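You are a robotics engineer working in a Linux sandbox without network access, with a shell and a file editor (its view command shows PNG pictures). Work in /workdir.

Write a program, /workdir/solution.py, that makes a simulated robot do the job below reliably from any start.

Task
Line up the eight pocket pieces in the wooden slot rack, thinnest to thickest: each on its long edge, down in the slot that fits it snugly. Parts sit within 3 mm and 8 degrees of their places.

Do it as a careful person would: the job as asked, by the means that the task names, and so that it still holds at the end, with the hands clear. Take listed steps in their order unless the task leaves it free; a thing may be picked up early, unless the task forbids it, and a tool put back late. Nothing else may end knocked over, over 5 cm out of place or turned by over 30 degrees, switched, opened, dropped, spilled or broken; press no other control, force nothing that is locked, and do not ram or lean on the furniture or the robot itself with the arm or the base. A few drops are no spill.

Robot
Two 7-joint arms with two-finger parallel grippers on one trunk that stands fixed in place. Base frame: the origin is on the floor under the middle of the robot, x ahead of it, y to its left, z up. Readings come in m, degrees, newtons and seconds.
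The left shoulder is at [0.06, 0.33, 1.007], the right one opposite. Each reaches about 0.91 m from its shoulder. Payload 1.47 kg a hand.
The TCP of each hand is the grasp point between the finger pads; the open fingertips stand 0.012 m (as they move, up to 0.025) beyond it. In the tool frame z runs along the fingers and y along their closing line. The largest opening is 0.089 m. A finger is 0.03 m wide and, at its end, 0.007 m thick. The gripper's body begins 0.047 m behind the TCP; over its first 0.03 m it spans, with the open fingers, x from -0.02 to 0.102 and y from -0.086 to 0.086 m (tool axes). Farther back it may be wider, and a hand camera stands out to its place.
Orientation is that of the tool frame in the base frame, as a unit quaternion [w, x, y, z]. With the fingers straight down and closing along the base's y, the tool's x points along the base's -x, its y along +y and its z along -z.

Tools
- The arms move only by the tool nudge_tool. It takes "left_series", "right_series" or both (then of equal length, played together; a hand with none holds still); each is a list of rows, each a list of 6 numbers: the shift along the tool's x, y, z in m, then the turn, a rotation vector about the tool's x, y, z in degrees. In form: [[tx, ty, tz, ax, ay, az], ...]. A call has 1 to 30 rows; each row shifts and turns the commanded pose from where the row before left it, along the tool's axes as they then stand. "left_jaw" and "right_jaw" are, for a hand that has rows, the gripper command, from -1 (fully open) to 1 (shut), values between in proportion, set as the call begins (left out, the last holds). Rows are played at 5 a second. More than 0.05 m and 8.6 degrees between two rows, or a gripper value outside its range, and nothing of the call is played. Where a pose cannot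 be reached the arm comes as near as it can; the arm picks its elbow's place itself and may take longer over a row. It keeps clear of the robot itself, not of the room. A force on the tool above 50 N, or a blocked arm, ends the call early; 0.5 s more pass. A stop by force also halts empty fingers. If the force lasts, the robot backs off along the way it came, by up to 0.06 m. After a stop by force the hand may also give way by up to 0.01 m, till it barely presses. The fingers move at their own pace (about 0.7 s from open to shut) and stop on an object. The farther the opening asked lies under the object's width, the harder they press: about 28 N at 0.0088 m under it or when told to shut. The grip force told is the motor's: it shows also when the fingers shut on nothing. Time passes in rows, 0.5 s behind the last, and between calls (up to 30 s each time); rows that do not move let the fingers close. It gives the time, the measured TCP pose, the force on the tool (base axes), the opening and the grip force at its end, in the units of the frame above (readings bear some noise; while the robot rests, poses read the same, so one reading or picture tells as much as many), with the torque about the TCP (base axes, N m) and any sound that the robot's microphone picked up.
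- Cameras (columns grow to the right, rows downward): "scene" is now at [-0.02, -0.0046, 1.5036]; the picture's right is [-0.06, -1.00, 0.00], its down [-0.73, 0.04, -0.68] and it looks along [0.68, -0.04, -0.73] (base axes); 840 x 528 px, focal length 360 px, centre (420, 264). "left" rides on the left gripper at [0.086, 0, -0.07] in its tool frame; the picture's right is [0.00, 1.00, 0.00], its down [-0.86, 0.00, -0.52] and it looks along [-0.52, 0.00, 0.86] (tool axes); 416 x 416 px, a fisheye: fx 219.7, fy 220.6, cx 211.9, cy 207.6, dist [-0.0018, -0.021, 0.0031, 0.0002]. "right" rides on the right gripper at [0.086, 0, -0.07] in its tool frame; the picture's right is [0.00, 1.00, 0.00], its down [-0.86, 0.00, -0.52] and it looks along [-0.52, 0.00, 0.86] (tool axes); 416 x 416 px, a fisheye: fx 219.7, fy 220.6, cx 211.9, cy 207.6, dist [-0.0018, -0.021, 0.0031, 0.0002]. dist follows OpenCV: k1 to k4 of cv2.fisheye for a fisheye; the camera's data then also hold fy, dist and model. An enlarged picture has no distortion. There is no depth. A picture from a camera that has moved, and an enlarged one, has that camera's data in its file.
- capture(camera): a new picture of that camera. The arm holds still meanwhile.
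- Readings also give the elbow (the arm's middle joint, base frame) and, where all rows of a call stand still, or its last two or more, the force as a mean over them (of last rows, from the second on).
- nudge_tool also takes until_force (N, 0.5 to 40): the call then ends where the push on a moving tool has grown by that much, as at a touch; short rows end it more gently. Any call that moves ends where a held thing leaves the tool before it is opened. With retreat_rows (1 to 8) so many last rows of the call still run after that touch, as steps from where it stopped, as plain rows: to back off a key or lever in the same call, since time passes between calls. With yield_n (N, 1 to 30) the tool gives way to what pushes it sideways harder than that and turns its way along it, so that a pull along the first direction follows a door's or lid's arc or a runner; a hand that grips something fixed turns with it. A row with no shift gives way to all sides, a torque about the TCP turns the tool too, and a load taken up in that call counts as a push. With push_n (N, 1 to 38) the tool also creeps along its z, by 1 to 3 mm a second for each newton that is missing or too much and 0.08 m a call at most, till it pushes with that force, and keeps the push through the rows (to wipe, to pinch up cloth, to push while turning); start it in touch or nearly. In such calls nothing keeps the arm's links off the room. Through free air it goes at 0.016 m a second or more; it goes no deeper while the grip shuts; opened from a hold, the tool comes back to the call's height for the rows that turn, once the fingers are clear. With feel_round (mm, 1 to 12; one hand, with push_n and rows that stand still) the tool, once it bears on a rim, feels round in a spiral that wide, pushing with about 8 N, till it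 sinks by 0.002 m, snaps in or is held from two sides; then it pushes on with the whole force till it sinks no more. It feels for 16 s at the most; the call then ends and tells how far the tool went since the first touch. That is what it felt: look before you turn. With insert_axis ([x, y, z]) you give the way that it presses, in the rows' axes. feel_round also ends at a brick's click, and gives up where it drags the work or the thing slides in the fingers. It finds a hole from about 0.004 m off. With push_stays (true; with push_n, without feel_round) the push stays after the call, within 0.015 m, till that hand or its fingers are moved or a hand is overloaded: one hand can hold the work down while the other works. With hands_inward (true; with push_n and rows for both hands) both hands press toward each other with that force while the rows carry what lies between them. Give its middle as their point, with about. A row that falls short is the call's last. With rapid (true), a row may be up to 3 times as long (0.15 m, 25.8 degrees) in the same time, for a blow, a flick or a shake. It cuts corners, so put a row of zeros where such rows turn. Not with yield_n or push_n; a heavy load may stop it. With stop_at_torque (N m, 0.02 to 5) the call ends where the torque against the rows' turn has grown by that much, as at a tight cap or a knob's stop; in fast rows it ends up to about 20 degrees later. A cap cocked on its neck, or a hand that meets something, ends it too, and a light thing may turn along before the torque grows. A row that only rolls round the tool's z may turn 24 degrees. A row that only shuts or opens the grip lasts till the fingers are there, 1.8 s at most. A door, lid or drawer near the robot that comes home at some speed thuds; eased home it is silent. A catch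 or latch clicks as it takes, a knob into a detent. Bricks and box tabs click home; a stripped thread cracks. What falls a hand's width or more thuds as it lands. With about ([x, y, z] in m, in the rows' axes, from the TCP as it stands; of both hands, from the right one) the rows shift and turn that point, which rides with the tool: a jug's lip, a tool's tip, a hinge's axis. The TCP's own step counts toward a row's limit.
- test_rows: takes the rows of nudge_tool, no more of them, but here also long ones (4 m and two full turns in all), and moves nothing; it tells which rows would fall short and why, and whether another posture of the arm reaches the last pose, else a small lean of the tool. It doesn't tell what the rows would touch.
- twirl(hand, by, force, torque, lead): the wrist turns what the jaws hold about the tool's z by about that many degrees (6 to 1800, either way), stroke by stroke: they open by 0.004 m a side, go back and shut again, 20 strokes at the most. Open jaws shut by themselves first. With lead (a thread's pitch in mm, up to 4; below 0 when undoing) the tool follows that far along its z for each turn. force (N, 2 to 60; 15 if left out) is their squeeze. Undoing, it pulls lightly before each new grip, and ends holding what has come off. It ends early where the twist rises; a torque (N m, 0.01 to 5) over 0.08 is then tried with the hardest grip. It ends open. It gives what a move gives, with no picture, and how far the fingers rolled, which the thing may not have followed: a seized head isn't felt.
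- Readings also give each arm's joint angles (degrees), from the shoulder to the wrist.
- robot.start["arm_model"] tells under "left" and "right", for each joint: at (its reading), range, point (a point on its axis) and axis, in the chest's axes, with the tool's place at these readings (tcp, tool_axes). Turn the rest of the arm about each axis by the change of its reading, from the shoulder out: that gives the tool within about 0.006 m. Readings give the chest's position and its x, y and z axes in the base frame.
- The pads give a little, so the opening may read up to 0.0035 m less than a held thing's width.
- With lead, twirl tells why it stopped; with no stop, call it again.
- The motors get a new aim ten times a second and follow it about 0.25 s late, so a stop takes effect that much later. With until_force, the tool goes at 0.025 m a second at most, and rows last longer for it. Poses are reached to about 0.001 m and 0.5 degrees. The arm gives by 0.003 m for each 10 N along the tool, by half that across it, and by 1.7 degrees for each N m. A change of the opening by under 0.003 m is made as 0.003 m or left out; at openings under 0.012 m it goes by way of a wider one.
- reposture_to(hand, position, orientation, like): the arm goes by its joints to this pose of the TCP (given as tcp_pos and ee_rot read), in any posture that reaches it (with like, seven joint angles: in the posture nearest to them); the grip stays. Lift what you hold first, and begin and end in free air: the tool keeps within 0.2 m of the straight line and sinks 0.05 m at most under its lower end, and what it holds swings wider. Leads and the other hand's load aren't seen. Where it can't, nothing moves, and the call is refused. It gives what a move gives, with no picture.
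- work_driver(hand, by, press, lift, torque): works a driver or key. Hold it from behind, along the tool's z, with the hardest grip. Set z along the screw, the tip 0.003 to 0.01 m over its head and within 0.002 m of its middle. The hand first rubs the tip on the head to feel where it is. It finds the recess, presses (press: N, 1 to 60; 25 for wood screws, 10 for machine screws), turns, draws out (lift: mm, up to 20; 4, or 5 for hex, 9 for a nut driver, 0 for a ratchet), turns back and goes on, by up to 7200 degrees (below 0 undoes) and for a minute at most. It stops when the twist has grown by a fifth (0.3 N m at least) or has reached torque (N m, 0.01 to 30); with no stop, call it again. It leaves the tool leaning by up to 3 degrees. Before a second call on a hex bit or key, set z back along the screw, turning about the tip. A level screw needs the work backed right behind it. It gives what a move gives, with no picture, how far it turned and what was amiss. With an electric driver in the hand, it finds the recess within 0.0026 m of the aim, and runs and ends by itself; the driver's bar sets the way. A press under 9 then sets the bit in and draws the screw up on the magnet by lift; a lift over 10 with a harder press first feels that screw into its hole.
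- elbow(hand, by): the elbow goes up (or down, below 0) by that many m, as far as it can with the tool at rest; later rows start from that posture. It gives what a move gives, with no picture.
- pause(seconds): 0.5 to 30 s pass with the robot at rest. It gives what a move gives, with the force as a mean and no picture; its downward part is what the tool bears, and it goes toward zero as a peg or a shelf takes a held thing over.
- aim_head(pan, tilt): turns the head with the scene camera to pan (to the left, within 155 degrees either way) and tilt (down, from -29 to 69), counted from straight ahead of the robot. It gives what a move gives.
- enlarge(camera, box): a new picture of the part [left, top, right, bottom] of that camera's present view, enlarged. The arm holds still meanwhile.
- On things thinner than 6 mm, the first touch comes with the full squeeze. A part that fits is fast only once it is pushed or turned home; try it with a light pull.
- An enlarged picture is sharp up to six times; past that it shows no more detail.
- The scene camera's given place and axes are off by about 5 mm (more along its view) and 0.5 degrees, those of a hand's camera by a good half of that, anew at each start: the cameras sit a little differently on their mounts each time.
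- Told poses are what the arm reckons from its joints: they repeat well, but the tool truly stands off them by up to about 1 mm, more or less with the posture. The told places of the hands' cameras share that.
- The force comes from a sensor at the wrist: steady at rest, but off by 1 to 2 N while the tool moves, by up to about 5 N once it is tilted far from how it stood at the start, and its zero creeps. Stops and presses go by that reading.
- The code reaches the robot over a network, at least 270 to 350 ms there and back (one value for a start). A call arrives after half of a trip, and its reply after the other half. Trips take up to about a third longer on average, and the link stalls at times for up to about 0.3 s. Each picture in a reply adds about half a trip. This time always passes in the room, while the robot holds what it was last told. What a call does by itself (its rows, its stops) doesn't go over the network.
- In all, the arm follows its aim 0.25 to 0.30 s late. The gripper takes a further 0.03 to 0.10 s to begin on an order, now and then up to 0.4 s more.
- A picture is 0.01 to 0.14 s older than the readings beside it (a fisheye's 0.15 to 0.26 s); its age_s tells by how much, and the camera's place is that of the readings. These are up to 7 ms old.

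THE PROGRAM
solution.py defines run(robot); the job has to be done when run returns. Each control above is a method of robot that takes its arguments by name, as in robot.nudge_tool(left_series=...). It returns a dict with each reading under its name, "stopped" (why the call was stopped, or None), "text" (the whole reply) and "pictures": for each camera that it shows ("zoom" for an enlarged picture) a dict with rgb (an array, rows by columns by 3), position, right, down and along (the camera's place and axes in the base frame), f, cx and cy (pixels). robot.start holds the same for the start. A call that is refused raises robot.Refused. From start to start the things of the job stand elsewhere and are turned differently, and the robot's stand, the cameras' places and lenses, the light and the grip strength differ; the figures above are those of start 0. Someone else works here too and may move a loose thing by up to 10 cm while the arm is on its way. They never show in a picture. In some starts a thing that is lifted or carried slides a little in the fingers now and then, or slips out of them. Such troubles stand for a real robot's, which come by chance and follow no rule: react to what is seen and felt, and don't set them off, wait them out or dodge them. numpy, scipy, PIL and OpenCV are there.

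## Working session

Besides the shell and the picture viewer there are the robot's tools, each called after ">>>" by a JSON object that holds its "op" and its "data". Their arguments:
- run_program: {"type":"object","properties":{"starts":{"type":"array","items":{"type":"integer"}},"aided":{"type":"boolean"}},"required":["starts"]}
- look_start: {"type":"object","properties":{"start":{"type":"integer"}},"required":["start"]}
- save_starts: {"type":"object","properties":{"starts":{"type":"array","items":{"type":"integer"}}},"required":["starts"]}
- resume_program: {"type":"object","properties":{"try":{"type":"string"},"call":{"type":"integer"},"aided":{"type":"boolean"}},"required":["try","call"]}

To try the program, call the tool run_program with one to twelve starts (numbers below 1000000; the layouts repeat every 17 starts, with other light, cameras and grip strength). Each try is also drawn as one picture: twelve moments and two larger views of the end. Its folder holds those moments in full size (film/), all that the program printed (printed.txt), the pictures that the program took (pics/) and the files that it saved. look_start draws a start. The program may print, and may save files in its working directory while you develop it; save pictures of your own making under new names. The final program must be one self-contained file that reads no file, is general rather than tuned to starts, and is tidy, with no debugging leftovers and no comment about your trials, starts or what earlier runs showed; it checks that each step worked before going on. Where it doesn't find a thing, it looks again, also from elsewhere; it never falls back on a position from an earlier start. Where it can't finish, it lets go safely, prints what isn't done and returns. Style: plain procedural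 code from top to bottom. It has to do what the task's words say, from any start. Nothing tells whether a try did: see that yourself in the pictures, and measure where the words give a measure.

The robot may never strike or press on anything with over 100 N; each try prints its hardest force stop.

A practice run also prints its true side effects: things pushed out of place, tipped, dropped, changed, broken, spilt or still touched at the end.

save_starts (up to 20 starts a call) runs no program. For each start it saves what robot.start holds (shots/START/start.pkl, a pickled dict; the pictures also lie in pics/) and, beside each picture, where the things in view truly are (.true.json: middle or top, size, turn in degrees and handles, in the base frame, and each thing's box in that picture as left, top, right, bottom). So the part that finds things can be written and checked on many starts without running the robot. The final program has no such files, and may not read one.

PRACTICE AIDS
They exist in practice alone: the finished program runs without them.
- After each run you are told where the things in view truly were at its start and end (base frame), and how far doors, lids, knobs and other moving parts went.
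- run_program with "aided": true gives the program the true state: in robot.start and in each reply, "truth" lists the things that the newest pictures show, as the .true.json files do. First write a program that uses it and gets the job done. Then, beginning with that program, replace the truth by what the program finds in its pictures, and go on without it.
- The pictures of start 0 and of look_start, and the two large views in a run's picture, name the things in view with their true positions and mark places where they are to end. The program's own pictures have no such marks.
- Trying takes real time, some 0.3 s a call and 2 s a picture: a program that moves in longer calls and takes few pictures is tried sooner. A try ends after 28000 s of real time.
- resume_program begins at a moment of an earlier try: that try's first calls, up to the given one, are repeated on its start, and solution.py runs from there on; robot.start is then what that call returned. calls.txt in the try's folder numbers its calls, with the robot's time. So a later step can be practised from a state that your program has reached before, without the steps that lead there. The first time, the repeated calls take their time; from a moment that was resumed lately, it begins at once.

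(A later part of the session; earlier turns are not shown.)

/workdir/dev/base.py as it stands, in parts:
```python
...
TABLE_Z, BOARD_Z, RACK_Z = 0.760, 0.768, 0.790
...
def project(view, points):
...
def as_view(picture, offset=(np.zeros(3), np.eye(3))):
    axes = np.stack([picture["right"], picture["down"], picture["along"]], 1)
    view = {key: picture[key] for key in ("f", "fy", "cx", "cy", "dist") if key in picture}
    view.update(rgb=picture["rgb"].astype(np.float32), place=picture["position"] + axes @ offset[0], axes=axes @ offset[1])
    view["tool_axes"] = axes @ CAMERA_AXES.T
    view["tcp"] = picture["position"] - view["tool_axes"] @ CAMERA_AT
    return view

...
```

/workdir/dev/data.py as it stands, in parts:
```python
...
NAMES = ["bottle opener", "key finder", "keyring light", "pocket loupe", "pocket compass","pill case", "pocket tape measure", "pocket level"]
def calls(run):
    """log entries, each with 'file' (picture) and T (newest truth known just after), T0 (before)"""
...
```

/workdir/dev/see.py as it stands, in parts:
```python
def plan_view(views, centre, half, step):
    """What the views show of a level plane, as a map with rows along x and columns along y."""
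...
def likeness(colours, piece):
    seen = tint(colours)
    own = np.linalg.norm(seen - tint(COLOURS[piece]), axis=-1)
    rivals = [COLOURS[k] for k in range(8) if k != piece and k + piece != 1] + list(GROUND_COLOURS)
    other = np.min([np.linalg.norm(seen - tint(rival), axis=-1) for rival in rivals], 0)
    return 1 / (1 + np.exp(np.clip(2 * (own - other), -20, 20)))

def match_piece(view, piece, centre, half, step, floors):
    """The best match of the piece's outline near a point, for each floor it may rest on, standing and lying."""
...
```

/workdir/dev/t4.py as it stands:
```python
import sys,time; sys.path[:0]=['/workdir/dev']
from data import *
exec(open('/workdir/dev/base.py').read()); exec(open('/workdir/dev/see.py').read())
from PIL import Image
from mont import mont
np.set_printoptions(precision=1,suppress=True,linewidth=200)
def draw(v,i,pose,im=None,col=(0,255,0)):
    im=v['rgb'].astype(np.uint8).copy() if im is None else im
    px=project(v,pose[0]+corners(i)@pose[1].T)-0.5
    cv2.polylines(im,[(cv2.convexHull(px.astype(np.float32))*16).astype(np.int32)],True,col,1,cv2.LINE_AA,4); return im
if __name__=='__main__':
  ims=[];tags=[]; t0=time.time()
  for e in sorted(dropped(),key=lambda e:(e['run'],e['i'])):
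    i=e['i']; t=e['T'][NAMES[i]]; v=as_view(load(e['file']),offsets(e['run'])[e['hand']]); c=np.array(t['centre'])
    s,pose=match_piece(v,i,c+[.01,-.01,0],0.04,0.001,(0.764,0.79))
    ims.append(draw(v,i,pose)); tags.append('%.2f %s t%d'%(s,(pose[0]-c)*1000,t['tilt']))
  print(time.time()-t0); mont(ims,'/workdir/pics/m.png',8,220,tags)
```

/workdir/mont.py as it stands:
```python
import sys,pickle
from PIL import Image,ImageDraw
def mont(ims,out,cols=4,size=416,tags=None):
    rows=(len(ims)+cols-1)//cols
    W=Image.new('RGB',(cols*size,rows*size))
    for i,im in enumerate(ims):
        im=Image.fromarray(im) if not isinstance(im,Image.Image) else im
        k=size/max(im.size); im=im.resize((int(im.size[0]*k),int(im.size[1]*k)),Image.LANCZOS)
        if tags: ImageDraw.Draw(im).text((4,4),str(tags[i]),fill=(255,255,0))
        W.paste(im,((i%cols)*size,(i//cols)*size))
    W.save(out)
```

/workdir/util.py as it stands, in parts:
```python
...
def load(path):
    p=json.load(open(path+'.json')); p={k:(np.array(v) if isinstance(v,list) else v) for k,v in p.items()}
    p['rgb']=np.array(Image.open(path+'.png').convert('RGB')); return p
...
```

View /workdir/pics/m_pre.png

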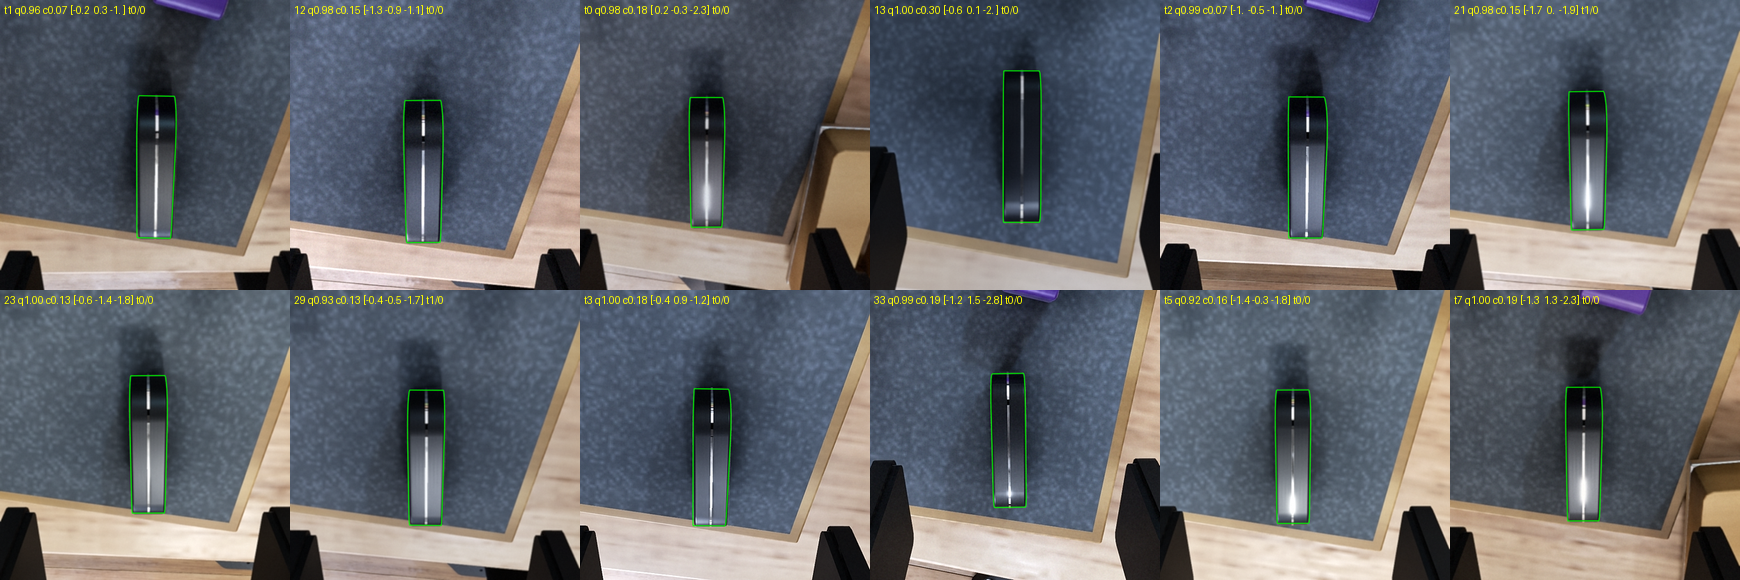

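View /workdir/pics/m_drop.png

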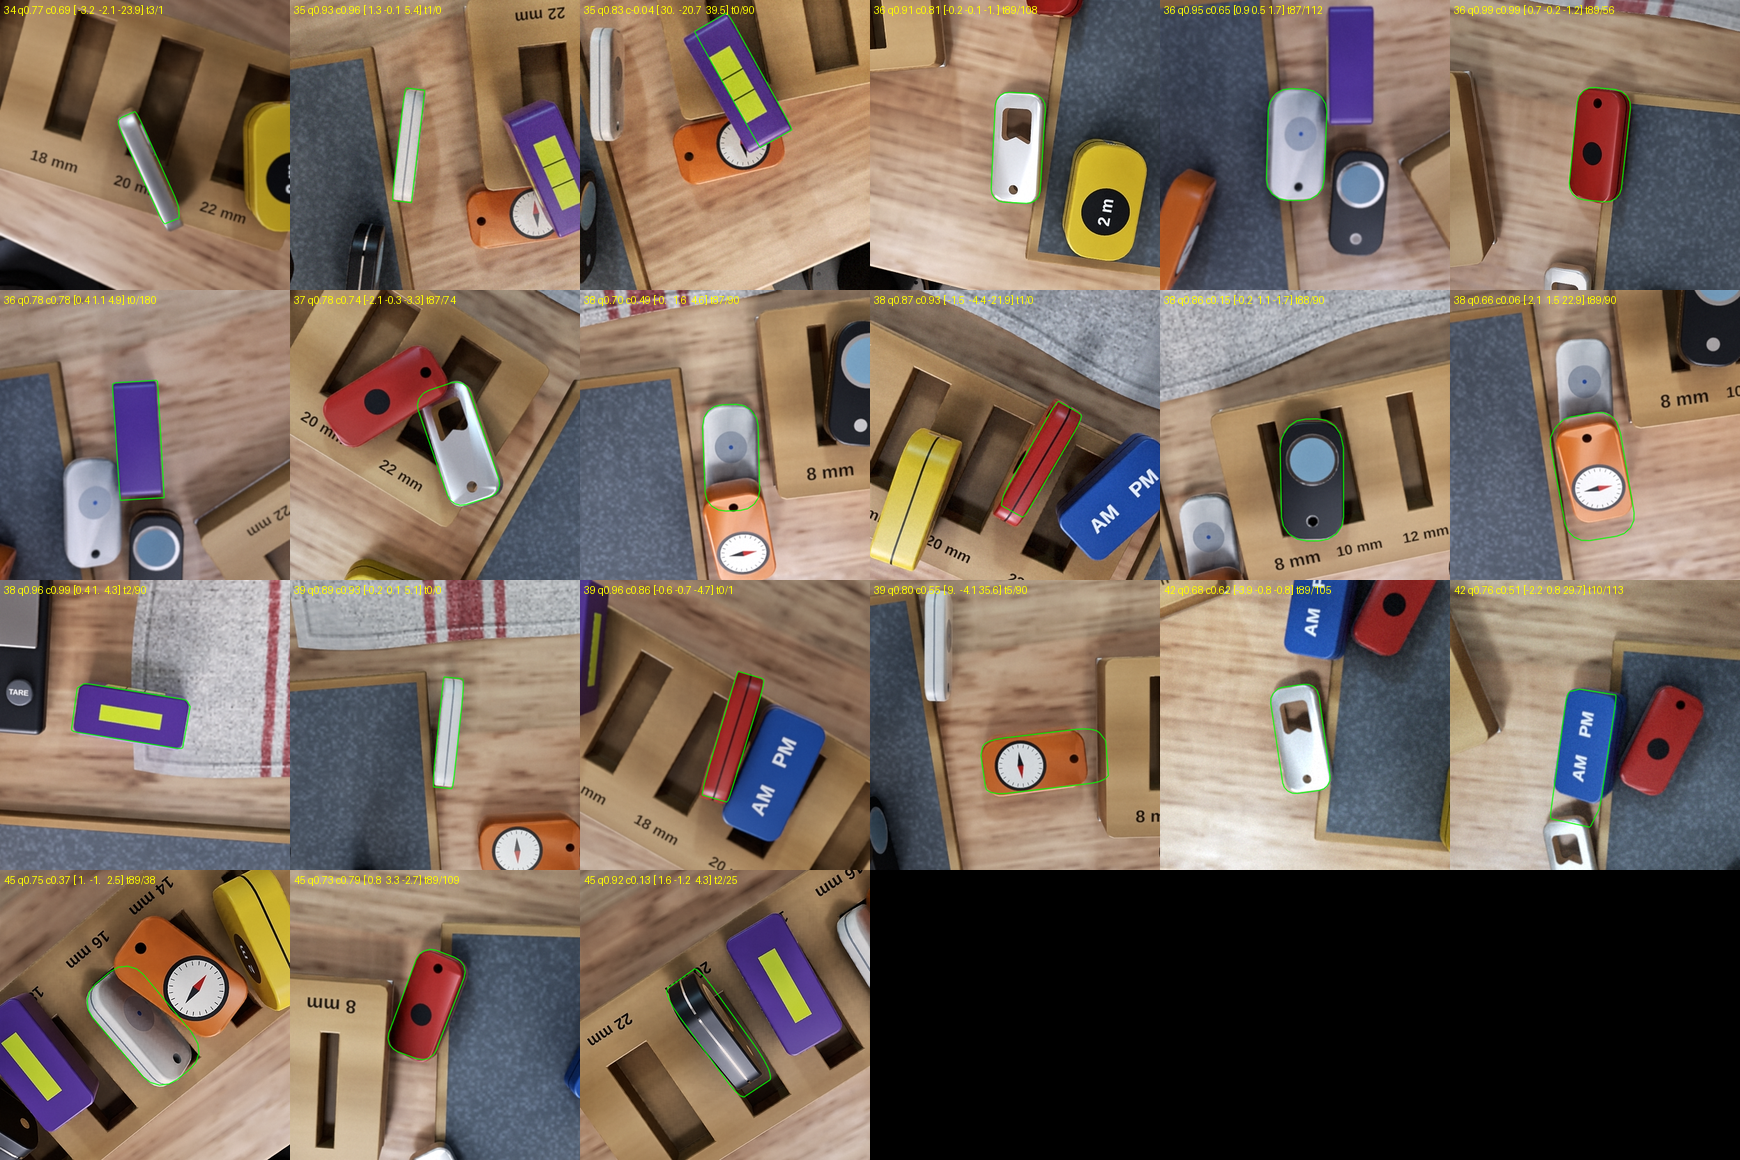

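```bash
cd /workdir && cat >> dev/see.py <<'E'

def sightings(views, piece):
    """The places in the scene views that look most like the piece, best first."""
    grid, colours, seen = plan_view(views, np.array([0.63, 0, 0.78]), (0.22, 0.6), 0.002)
    like = (likeness(colours, piece) * seen).astype(np.float32)
    blobs = cv2.GaussianBlur(like, (0, 0), 4) - 0.7 * cv2.GaussianBlur(like, (0, 0), 14)
    found = []
    for _ in range(NB):
        spot = grid[np.unravel_index(blobs.argmax(), blobs.shape)]
        blobs[np.linalg.norm(grid - spot, axis=-1) < 0.035] = -1
        view = min(views, key=lambda view: np.linalg.norm(project(view, spot) - np.array(view["rgb"].shape[1::-1]) / 2))
        found.append(match_piece(view, piece, spot, 0.024, 0.002, [BOARD_Z])[0] + (len(found),))
    return sorted(found, key=lambda match: -match[0])
NB = 8
E
cat > dev/t6.py <<'E'
from t4 import *
part=int(sys.argv[1])
for r in sorted(glob.glob('/workdir/runs/009_*')):
    L=calls(r); P=[l for l in L if l['call']=='enlarge' and l['args']['camera']=='scene'][3*part:3*part+3]
    T=L[P[-1]['n']]['T']; vs=[as_view(load(l['file'])) for l in P]; t0=time.time(); out=[]
    for i in range(8):
        c=np.array(T[NAMES[i]]['centre']); S=sightings(vs,i)
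        d=[np.linalg.norm((project(vs[0],m[1][0])-project(vs[0],c)))/1.5 for m in S]; k=int(np.argmin(d))
        out.append('%d:%.2f/%.2f%s'%(S[k][2],S[k][0],max(m[0] for m,e in zip(S,d) if e>35),'' if k==0 and d[k]<22 else '!!(%d)'%d[k]))
    print(r[-2:],*out,'%.0fs'%(time.time()-t0),flush=True)
E
cd dev; python3 t6.py 0 > /tmp/a & python3 t6.py 1 > /tmp/b; wait; cat /tmp/a; echo; cat /tmp/b
```

```text
34 1:1.04/1.04!!(145) 2:0.67/0.87!!(112) 1:1.47/0.86 6:0.98/1.02!!(5) 0:1.46/0.82 0:1.20/0.89 1:1.83/0.88 1:0.65/0.53!!(3) 12s
35 2:0.89/1.31!!(205) 6:0.90/0.90!!(112) 1:1.41/0.88!!(7) 3:1.28/0.99 0:1.58/0.76 1:1.22/0.74!!(6) 0:1.77/0.93!!(7) 1:1.35/0.65!!(7) 12s
36 3:0.70/1.17!!(197) 4:0.78/1.15!!(129) 1:1.33/0.93!!(9) 7:1.24/0.97 0:1.57/0.81 0:1.57/0.80 1:1.89/1.00 1:1.30/0.70!!(13) 12s
37 1:1.03/1.25!!(168) 7:0.85/1.00!!(142) 2:1.21/0.83!!(7) 4:1.28/1.01 0:1.47/0.79!!(8) 2:1.10/0.84!!(6) 0:1.74/1.03!!(8) 0:1.45/0.63 12s
38 4:0.94/1.11!!(183) 4:0.60/1.11!!(99) 2:1.66/0.88 4:1.28/1.12 0:1.50/0.89 0:1.50/0.71 1:1.74/1.06!!(13) 0:1.33/0.68!!(18) 12s
39 0:0.83/0.83!!(92) 7:0.91/0.94!!(508) 1:0.93/0.93!!(4) 2:0.87/1.00!!(12) 0:1.31/0.96 1:1.04/0.67!!(6) 0:1.62/0.98!!(10) 1:0.71/0.73!!(5) 12s
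42 1:0.62/1.31!!(173) 3:1.23/0.87 2:1.32/0.93 5:0.97/0.98!!(12) 1:1.48/0.81!!(12) 0:1.50/0.73 1:1.78/0.91 0:1.35/0.72 13s
45 2:0.84/1.32!!(200) 5:0.81/1.10!!(112) 2:1.36/0.94 4:0.98/1.13!!(8) 2:1.27/0.94!!(11) 2:0.72/0.70!!(3) 1:1.83/0.90 0:1.14/0.88 14s

34 6:0.85/1.29!!(134) 0:1.22/0.88 1:1.30/0.72!!(3) 3:0.80/1.00!!(115) 0:1.37/1.00!!(3) 0:1.54/0.78 0:1.86/0.91 1:0.96/0.73 13s
35 2:1.58/0.94 4:0.80/1.06!!(231) 1:1.28/0.87 0:1.30/0.98 2:1.44/0.76 1:1.45/0.75!!(7) 6:1.56/0.93!!(7) 1:1.71/0.65 13s
36 1:1.71/1.48 0:1.61/1.22 2:1.45/0.93 6:1.49/0.95 0:1.67/0.80 1:1.58/1.07 6:1.03/1.00!!(3) 1:1.31/0.70 12s
37 1:1.05/1.69!!(11) 0:1.47/1.01 0:1.44/0.82 3:1.66/0.98 0:1.42/0.80!!(6) 1:1.64/0.83!!(7) 6:1.61/1.02!!(7) 0:1.50/0.63 13s
38 1:1.21/1.02 3:0.72/1.11!!(28) 1:1.41/0.90!!(15) 1:1.11/1.11!!(288) 3:1.25/0.87!!(16) 0:1.79/0.92!!(15) 2:1.38/1.06!!(11) 0:1.66/0.69 12s
39 0:1.72/0.84 0:1.16/1.16!!(440) 1:1.22/0.93!!(6) 2:0.93/1.00!!(11) 0:0.86/0.91!!(8) 1:2.14/0.85!!(9) 0:1.65/0.97!!(8) 2:1.15/0.97 12s
42 2:1.42/1.53!!(17) 1:1.83/1.34 1:1.70/0.92 6:0.99/0.99!!(212) 0:1.25/0.80!!(14) 1:1.29/0.62!!(14) 5:1.01/0.91!!(10) 0:0.77/0.86!!(12) 13s
45 0:1.35/1.29 5:1.02/1.16!!(39) 2:1.17/0.95!!(14) 6:0.93/1.13!!(298) 0:1.29/0.82!!(10) 0:1.56/0.78 2:1.36/0.90!!(5) 0:1.26/0.71!!(10) 13s
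```

```bash
cd /workdir && cat > dev/t7.py <<'E'
from t4 import *
rows=[]
for r,part in (('34',0),('38',0),('34',1)):
    L=calls('/workdir/runs/009_start'+r); P=[l for l in L if l['call']=='enlarge' and l['args']['camera']=='scene'][3*part:3*part+3]
    vs=[as_view(load(l['file'])) for l in P]
    grid, colours, seen = plan_view(vs, np.array([0.63, 0, 0.78]), (0.22, 0.6), 0.0013)
    a=colours[::-1,::-1].astype(np.uint8); b=(np.stack([likeness(colours,k) for k in (0,1,3)],-1)[::-1,::-1]*255).astype(np.uint8)
    rows.append(np.hstack([a,b]))
Image.fromarray(np.vstack(rows)).save('/workdir/pics/m.png')
E
cd dev; python3 t7.py
```

```text
(no output)
```

View /workdir/pics/m.png

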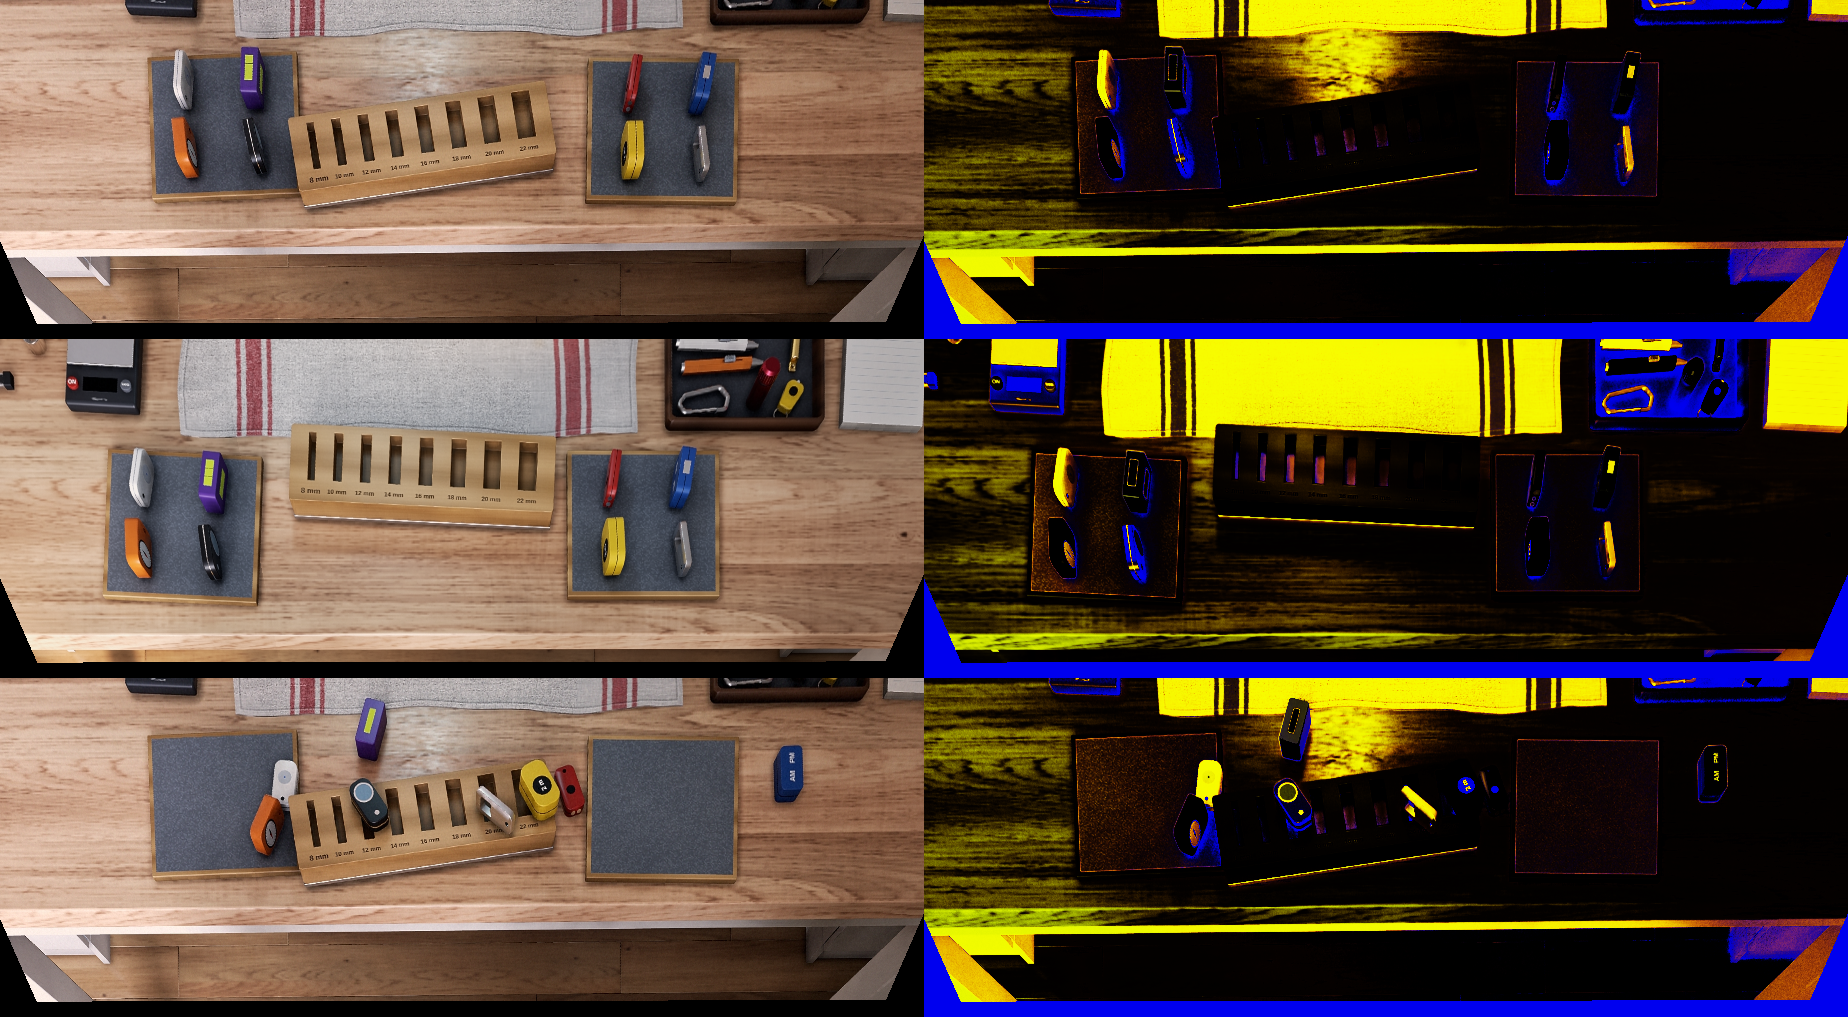

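```bash
cd /workdir && ls && ls dev && cat dev/base.py
```

```text
ba.py
dev
fg.py
kin.py
mont.py
pics
runs
shots
solution.py
start0
tab.py
util.py
aided.py
base.py
data.py
exp1.py
exp2.py
exp3.py
moves.py
see.py
t1.py
t2.py
t3.py
t4.py
t5.py
t6.py
t7.py
tail.py
trace.py
track.py
"""Line up the eight pocket pieces in the slot rack, each down in the slot that fits it."""
import cv2
import numpy as np
from scipy.ndimage import gaussian_filter1d
from scipy.optimize import least_squares
from scipy.spatial.transform import Rotation

NAMES = ["bottle opener", "key finder", "keyring light", "pocket loupe", "pocket compass",
         "pill case", "pocket tape measure", "pocket level"]
THICK = np.array([8, 10, 12, 14, 16, 18, 20, 22]) / 1000
HEIGHT = np.array([26, 30, 27, 30, 33, 29, 34, 27]) / 1000
LENGTH = 0.058
SLOT_AT = np.array([-140, -107, -72, -35, 4, 45, 88, 133]) / 1000
SLOT_PLAY, SLOT_LENGTH, SLOT_DEPTH = 0.0013, 0.0604, 0.012
TABLE_Z, BOARD_Z, RACK_Z = 0.760, 0.768, 0.790
SIDE = {"left": 1, "right": -1}
OPENING, TIP, FINGER_HALF = 0.0888, 0.024, 0.015
CAMERA_AT = np.array([0.086, 0, -0.070])
CAMERA_AXES = Rotation.from_matrix([[0, -0.8557, -0.5175], [1, 0, 0], [0, -0.5175, 0.8557]]).as_matrix()
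UP = np.array([0.0, 0.0, 1.0])

def turn(vector):
    return Rotation.from_rotvec(vector).as_matrix()

def level_axes(heading):
    return turn(UP * np.radians(heading))

def tool_axes(axes, lean):
    return axes @ turn([0, -np.radians(lean), 0]) @ np.diag([1.0, -1.0, -1.0])

def tool_pose(job, hand):
    w, x, y, z = job["now"][hand + "_ee_rot"]
    return np.array(job["now"][hand + "_tcp_pos"], float), Rotation.from_quat([x, y, z, w]).as_matrix()

def rows_through(start, poses, step):
    rows = []
    place, axes = start
    for goal, goal_axes in poses:
        spin = Rotation.from_matrix(axes.T @ goal_axes).as_rotvec()
        count = int(max(1, np.ceil(np.linalg.norm(goal - place) / step), np.ceil(np.degrees(np.linalg.norm(spin)) / 8)))
        for _ in range(count):
            rows.append([float(v) for v in np.r_[axes.T @ (goal - place), np.degrees(spin)] / count])
            axes = axes @ turn(spin / count)
        place = goal
    return rows

def settle_aim(job, hand, aim):
    place, axes = tool_pose(job, hand)
    close = np.linalg.norm(place - aim[0]) < 0.004 and Rotation.from_matrix(axes.T @ aim[1]).magnitude() < 0.025
    job["aim"][hand] = aim if close else (place, axes)

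def move(job, hand, poses, step=0.04, gap=None, **options):
    if gap is not None:
        options[hand + "_jaw"] = float(np.clip(1 - 2 * gap / OPENING, -1, 1))
    start = job["aim"][hand]
    rows = rows_through(start, poses, step)
    for first in range(0, len(rows), 30):
        job["now"] = job["robot"].nudge_tool(**{hand + "_series": rows[first:first + 30]}, **options)
        if job["now"]["stopped"]:
            place, axes = tool_pose(job, hand)
            if "row's line" in job["now"]["stopped"]:
                way = poses[-1][0] - start[0]
                place, axes = start[0] + way * ((place - start[0]) @ way) / (way @ way), poses[-1][1]
            settle_aim(job, hand, (place, axes))
            return False
    settle_aim(job, hand, poses[-1])
    return True

def grip(job, hand, gap):
    jaw = float(np.clip(1 - 2 * gap / OPENING, -1, 1))
    job["now"] = job["robot"].nudge_tool(**{hand + "_series": [[0] * 6], hand + "_jaw": jaw})
    return job["now"][hand + "_finger_gap"]

def reposture(job, hand, place, axes):
    x, y, z, w = (float(v) for v in Rotation.from_matrix(axes).as_quat())
    job["now"] = job["robot"].reposture_to(hand=hand, position=[float(v) for v in place], orientation=[w, x, y, z],
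                                           like=[-30, 20, 30, 110, -20, 50, 10])
    settle_aim(job, hand, (place, axes))

def park_pose(hand):
    return np.array([0.40, 0.60 * SIDE[hand], 1.02]), tool_axes(level_axes(35 * SIDE[hand]), 0)

def stretch(hand, place, axes):
    wrist = place - 0.247 * axes[:, 2] - [0.06, 0.33 * SIDE[hand], 1.007]
    along = wrist @ axes[:, 2]
    return np.hypot(along, np.linalg.norm(wrist - along * axes[:, 2]) - 0.076)

def project(view, points):
    x, y, z = np.moveaxis((points - view["place"]) @ view["axes"], -1, 0)
    if "dist" in view:
        radius = np.hypot(x, y) + 1e-9
        angle = np.arctan2(radius, z)
        scale = angle * np.polyval([*view["dist"][::-1], 1], angle ** 2) / radius
    else:
        scale = 1 / np.maximum(z, 1e-3)
    return np.stack([view["cx"] + view["f"] * scale * x, view["cy"] + view.get("fy", view["f"]) * scale * y], -1)

def as_view(picture, offset=(np.zeros(3), np.eye(3))):
    axes = np.stack([picture["right"], picture["down"], picture["along"]], 1)
    view = {key: picture[key] for key in ("f", "fy", "cx", "cy", "dist") if key in picture}
    view.update(rgb=picture["rgb"].astype(np.float32), place=picture["position"] + axes @ offset[0], axes=axes @ offset[1])
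    view["tool_axes"] = axes @ CAMERA_AXES.T
    view["tcp"] = picture["position"] - view["tool_axes"] @ CAMERA_AT
    return view

def sample(view, points):
    pixels = (project(view, points) - 0.5).astype(np.float32)
    flat = pixels.reshape(len(pixels), -1, 2)
    colours = cv2.remap(view["rgb"], flat[..., 0], flat[..., 1], cv2.INTER_LINEAR)
    inside = ((pixels >= 0) & (pixels <= np.array(view["rgb"].shape[1::-1]) - 1)).all(-1)
    return colours.reshape(*pixels.shape[:-1], 3), inside

def hand_look(job, hand, points=None):
    if points is None:
        return as_view(job["robot"].capture(camera=hand)["pictures"][hand], job["offset"][hand])
    place, axes = tool_pose(job, hand)
    lens = dict(job["lens"][hand], place=place + axes @ CAMERA_AT, axes=axes @ CAMERA_AXES)
    pixels = project(lens, points)
    middle, half = (pixels.min(0) + pixels.max(0)) / 2, np.clip(np.ptp(pixels, axis=0).max() / 2, 35, 130)
    middle = np.clip(middle, half, 416 - half)
    box = [int(v) for v in np.r_[middle - half, middle + half]]
    return as_view(job["robot"].enlarge(camera=hand, box=box)["pictures"]["zoom"], job["offset"][hand])

def find_edges(view, points, normals, tangents, reach):
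    steps = np.linspace(-reach, reach, 2 * int(reach / 0.0001) + 1)
    spread = np.linspace(-0.0015, 0.0015, 7)
    colours, inside = sample(view, points[:, None, None] + steps[:, None, None] * normals[:, None, None]
                             + spread[:, None] * tangents[:, None, None])
    slope = gaussian_filter1d(colours[..., :2].mean((2, 3)), 2.5, axis=1, order=1)
    row, peak = np.arange(len(points)), slope[:, 1:-1].argmax(1) + 1
    before, top, after = slope[row, peak - 1], slope[row, peak], slope[row, peak + 1]
    shift = steps[peak] + 0.0001 * np.clip(0.5 * (before - after) / (before - 2 * top + after - 1e-9), -1, 1)
    return points + shift[:, None] * normals, inside.all((1, 2)), top

def miss(eye, rays, points, tangents):
    across = np.cross(rays, tangents)
    return 1000 * ((points - eye) * across).sum(1) / np.linalg.norm(across, axis=1)

def calibrate(job, hand):
    half = job["now"][hand + "_finger_gap"] / 2 + 0.00723
    points, normals = [], []
    for side in (-1, 1):
        points += [[FINGER_HALF, side * half, z] for z in (-0.002, 0.001, 0.004)]
        normals += [[0, side, 0]] * 3
        points += [[FINGER_HALF, side * (half - 0.0027), 0.0103]] * 2
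        normals += [[0, 0, 1]] * 2
    points, normals = np.array(points), np.array(normals, float)
    tangents = np.cross([1, 0, 0], normals)
    place, axes = tool_pose(job, hand)
    view = hand_look(job, hand, place + np.array([[0.015, y, 0.005] for y in (-0.062, 0.062)]) @ axes.T)
    x = np.zeros(6)
    for reach in (0.006, 0.006, 0.003, 0.0015):
        view.update(place=CAMERA_AT + CAMERA_AXES @ x[:3] / 1000, axes=CAMERA_AXES @ turn(np.radians(x[3:])))
        found, inside, strength = find_edges(view, points, normals, tangents, reach)
        rays = (found - view["place"]) @ view["axes"]
        def misfit(x):
            eye, eye_axes = CAMERA_AT + CAMERA_AXES @ x[:3] / 1000, CAMERA_AXES @ turn(np.radians(x[3:]))
            return np.r_[miss(eye, rays @ eye_axes.T, points, tangents), x * [0.02, 0.02, 0.02, 0.3, 0.3, 0.15]]
        x = least_squares(misfit, x, loss="soft_l1", f_scale=0.3).x
    job["offset"][hand] = (x[:3] / 1000, turn(np.radians(x[3:])))
    return x, np.abs(misfit(x)[:len(points)]).max()

def slot_edges(slots):
    points, normals, owners = [], [], []
    for slot in slots:
        half = (THICK[slot] + SLOT_PLAY) / 2
        for side in (-1, 1):
            points += [[SLOT_AT[slot] + side * half, y, 0] for y in np.linspace(-0.027, 0.027, 13)]
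            points += [[SLOT_AT[slot] + k * half, side * SLOT_LENGTH / 2, 0] for k in (-0.5, 0, 0.5)]
            normals += [[side, 0, 0]] * 13 + [[0, side, 0]] * 3
        owners += [slot] * 32
    return np.array(points), np.array(normals, float), np.array(owners)

def behind(view, points, boxes):
    hidden = np.zeros(len(points), bool)
    for centre, axes, half in boxes:
        eye, rays = (view["place"] - centre) @ axes, (points - view["place"]) @ axes + 1e-12
        ends = np.stack([(-half - eye) / rays, (half - eye) / rays])
        enter, leave = ends.min(0).max(1), ends.max(0).min(1)
        hidden |= (enter < leave) & (enter < 1) & (leave > 0)
    return hidden

def fit_rack(view, rack, slots, boxes=(), reaches=(0.006, 0.003, 0.0015, 0.001), firm=0.02):
    points, normals, owners = slot_edges(slots)
    tangents = np.cross(UP, normals)
    origin, axes = rack
    keep = ~behind(view, origin + points @ axes.T, boxes)
    points, normals, tangents, owners = points[keep], normals[keep], tangents[keep], owners[keep]
    pivot = points.mean(0)
    x = np.zeros(6)
    def posed(x):
        new_axes = axes @ turn(np.radians(x[3:]))
        return origin + axes @ (pivot + x[:3] / 1000) - new_axes @ pivot, new_axes
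    for reach in reaches:
        at, frame = posed(x)
        found, inside, strength = find_edges(view, at + points @ frame.T, normals @ frame.T, tangents @ frame.T, reach)
        clear = inside & (strength > 0.8)
        def misses(x):
            at, frame = posed(x)
            return miss(view["place"], found - view["place"], at + points @ frame.T, tangents @ frame.T)
        x = least_squares(lambda x: np.r_[misses(x)[clear], x * [0.01, 0.01, firm, 10 * firm, 10 * firm, 0.01]], x,
                          loss="cauchy", f_scale=100 * reach).x
    good = clear & (np.abs(misses(x)) < 0.3)
    return posed(x), (int(good.sum()), int(inside.sum())), x

def slot_pose(rack, slot):
    origin, axes = rack
    along = axes[:, 1] * np.sign(axes[0, 1])
    return origin + axes[:, 0] * SLOT_AT[slot], np.stack([along, np.cross(axes[:, 2], along), axes[:, 2]], 1)

def hold_pose(foot, axes, lean):
    tool = tool_axes(axes, lean)
    rise = SLOT_DEPTH + 0.002 + FINGER_HALF * np.sin(np.radians(lean))
    return foot + rise * axes[:, 2] - TIP * tool[:, 2], tool
```

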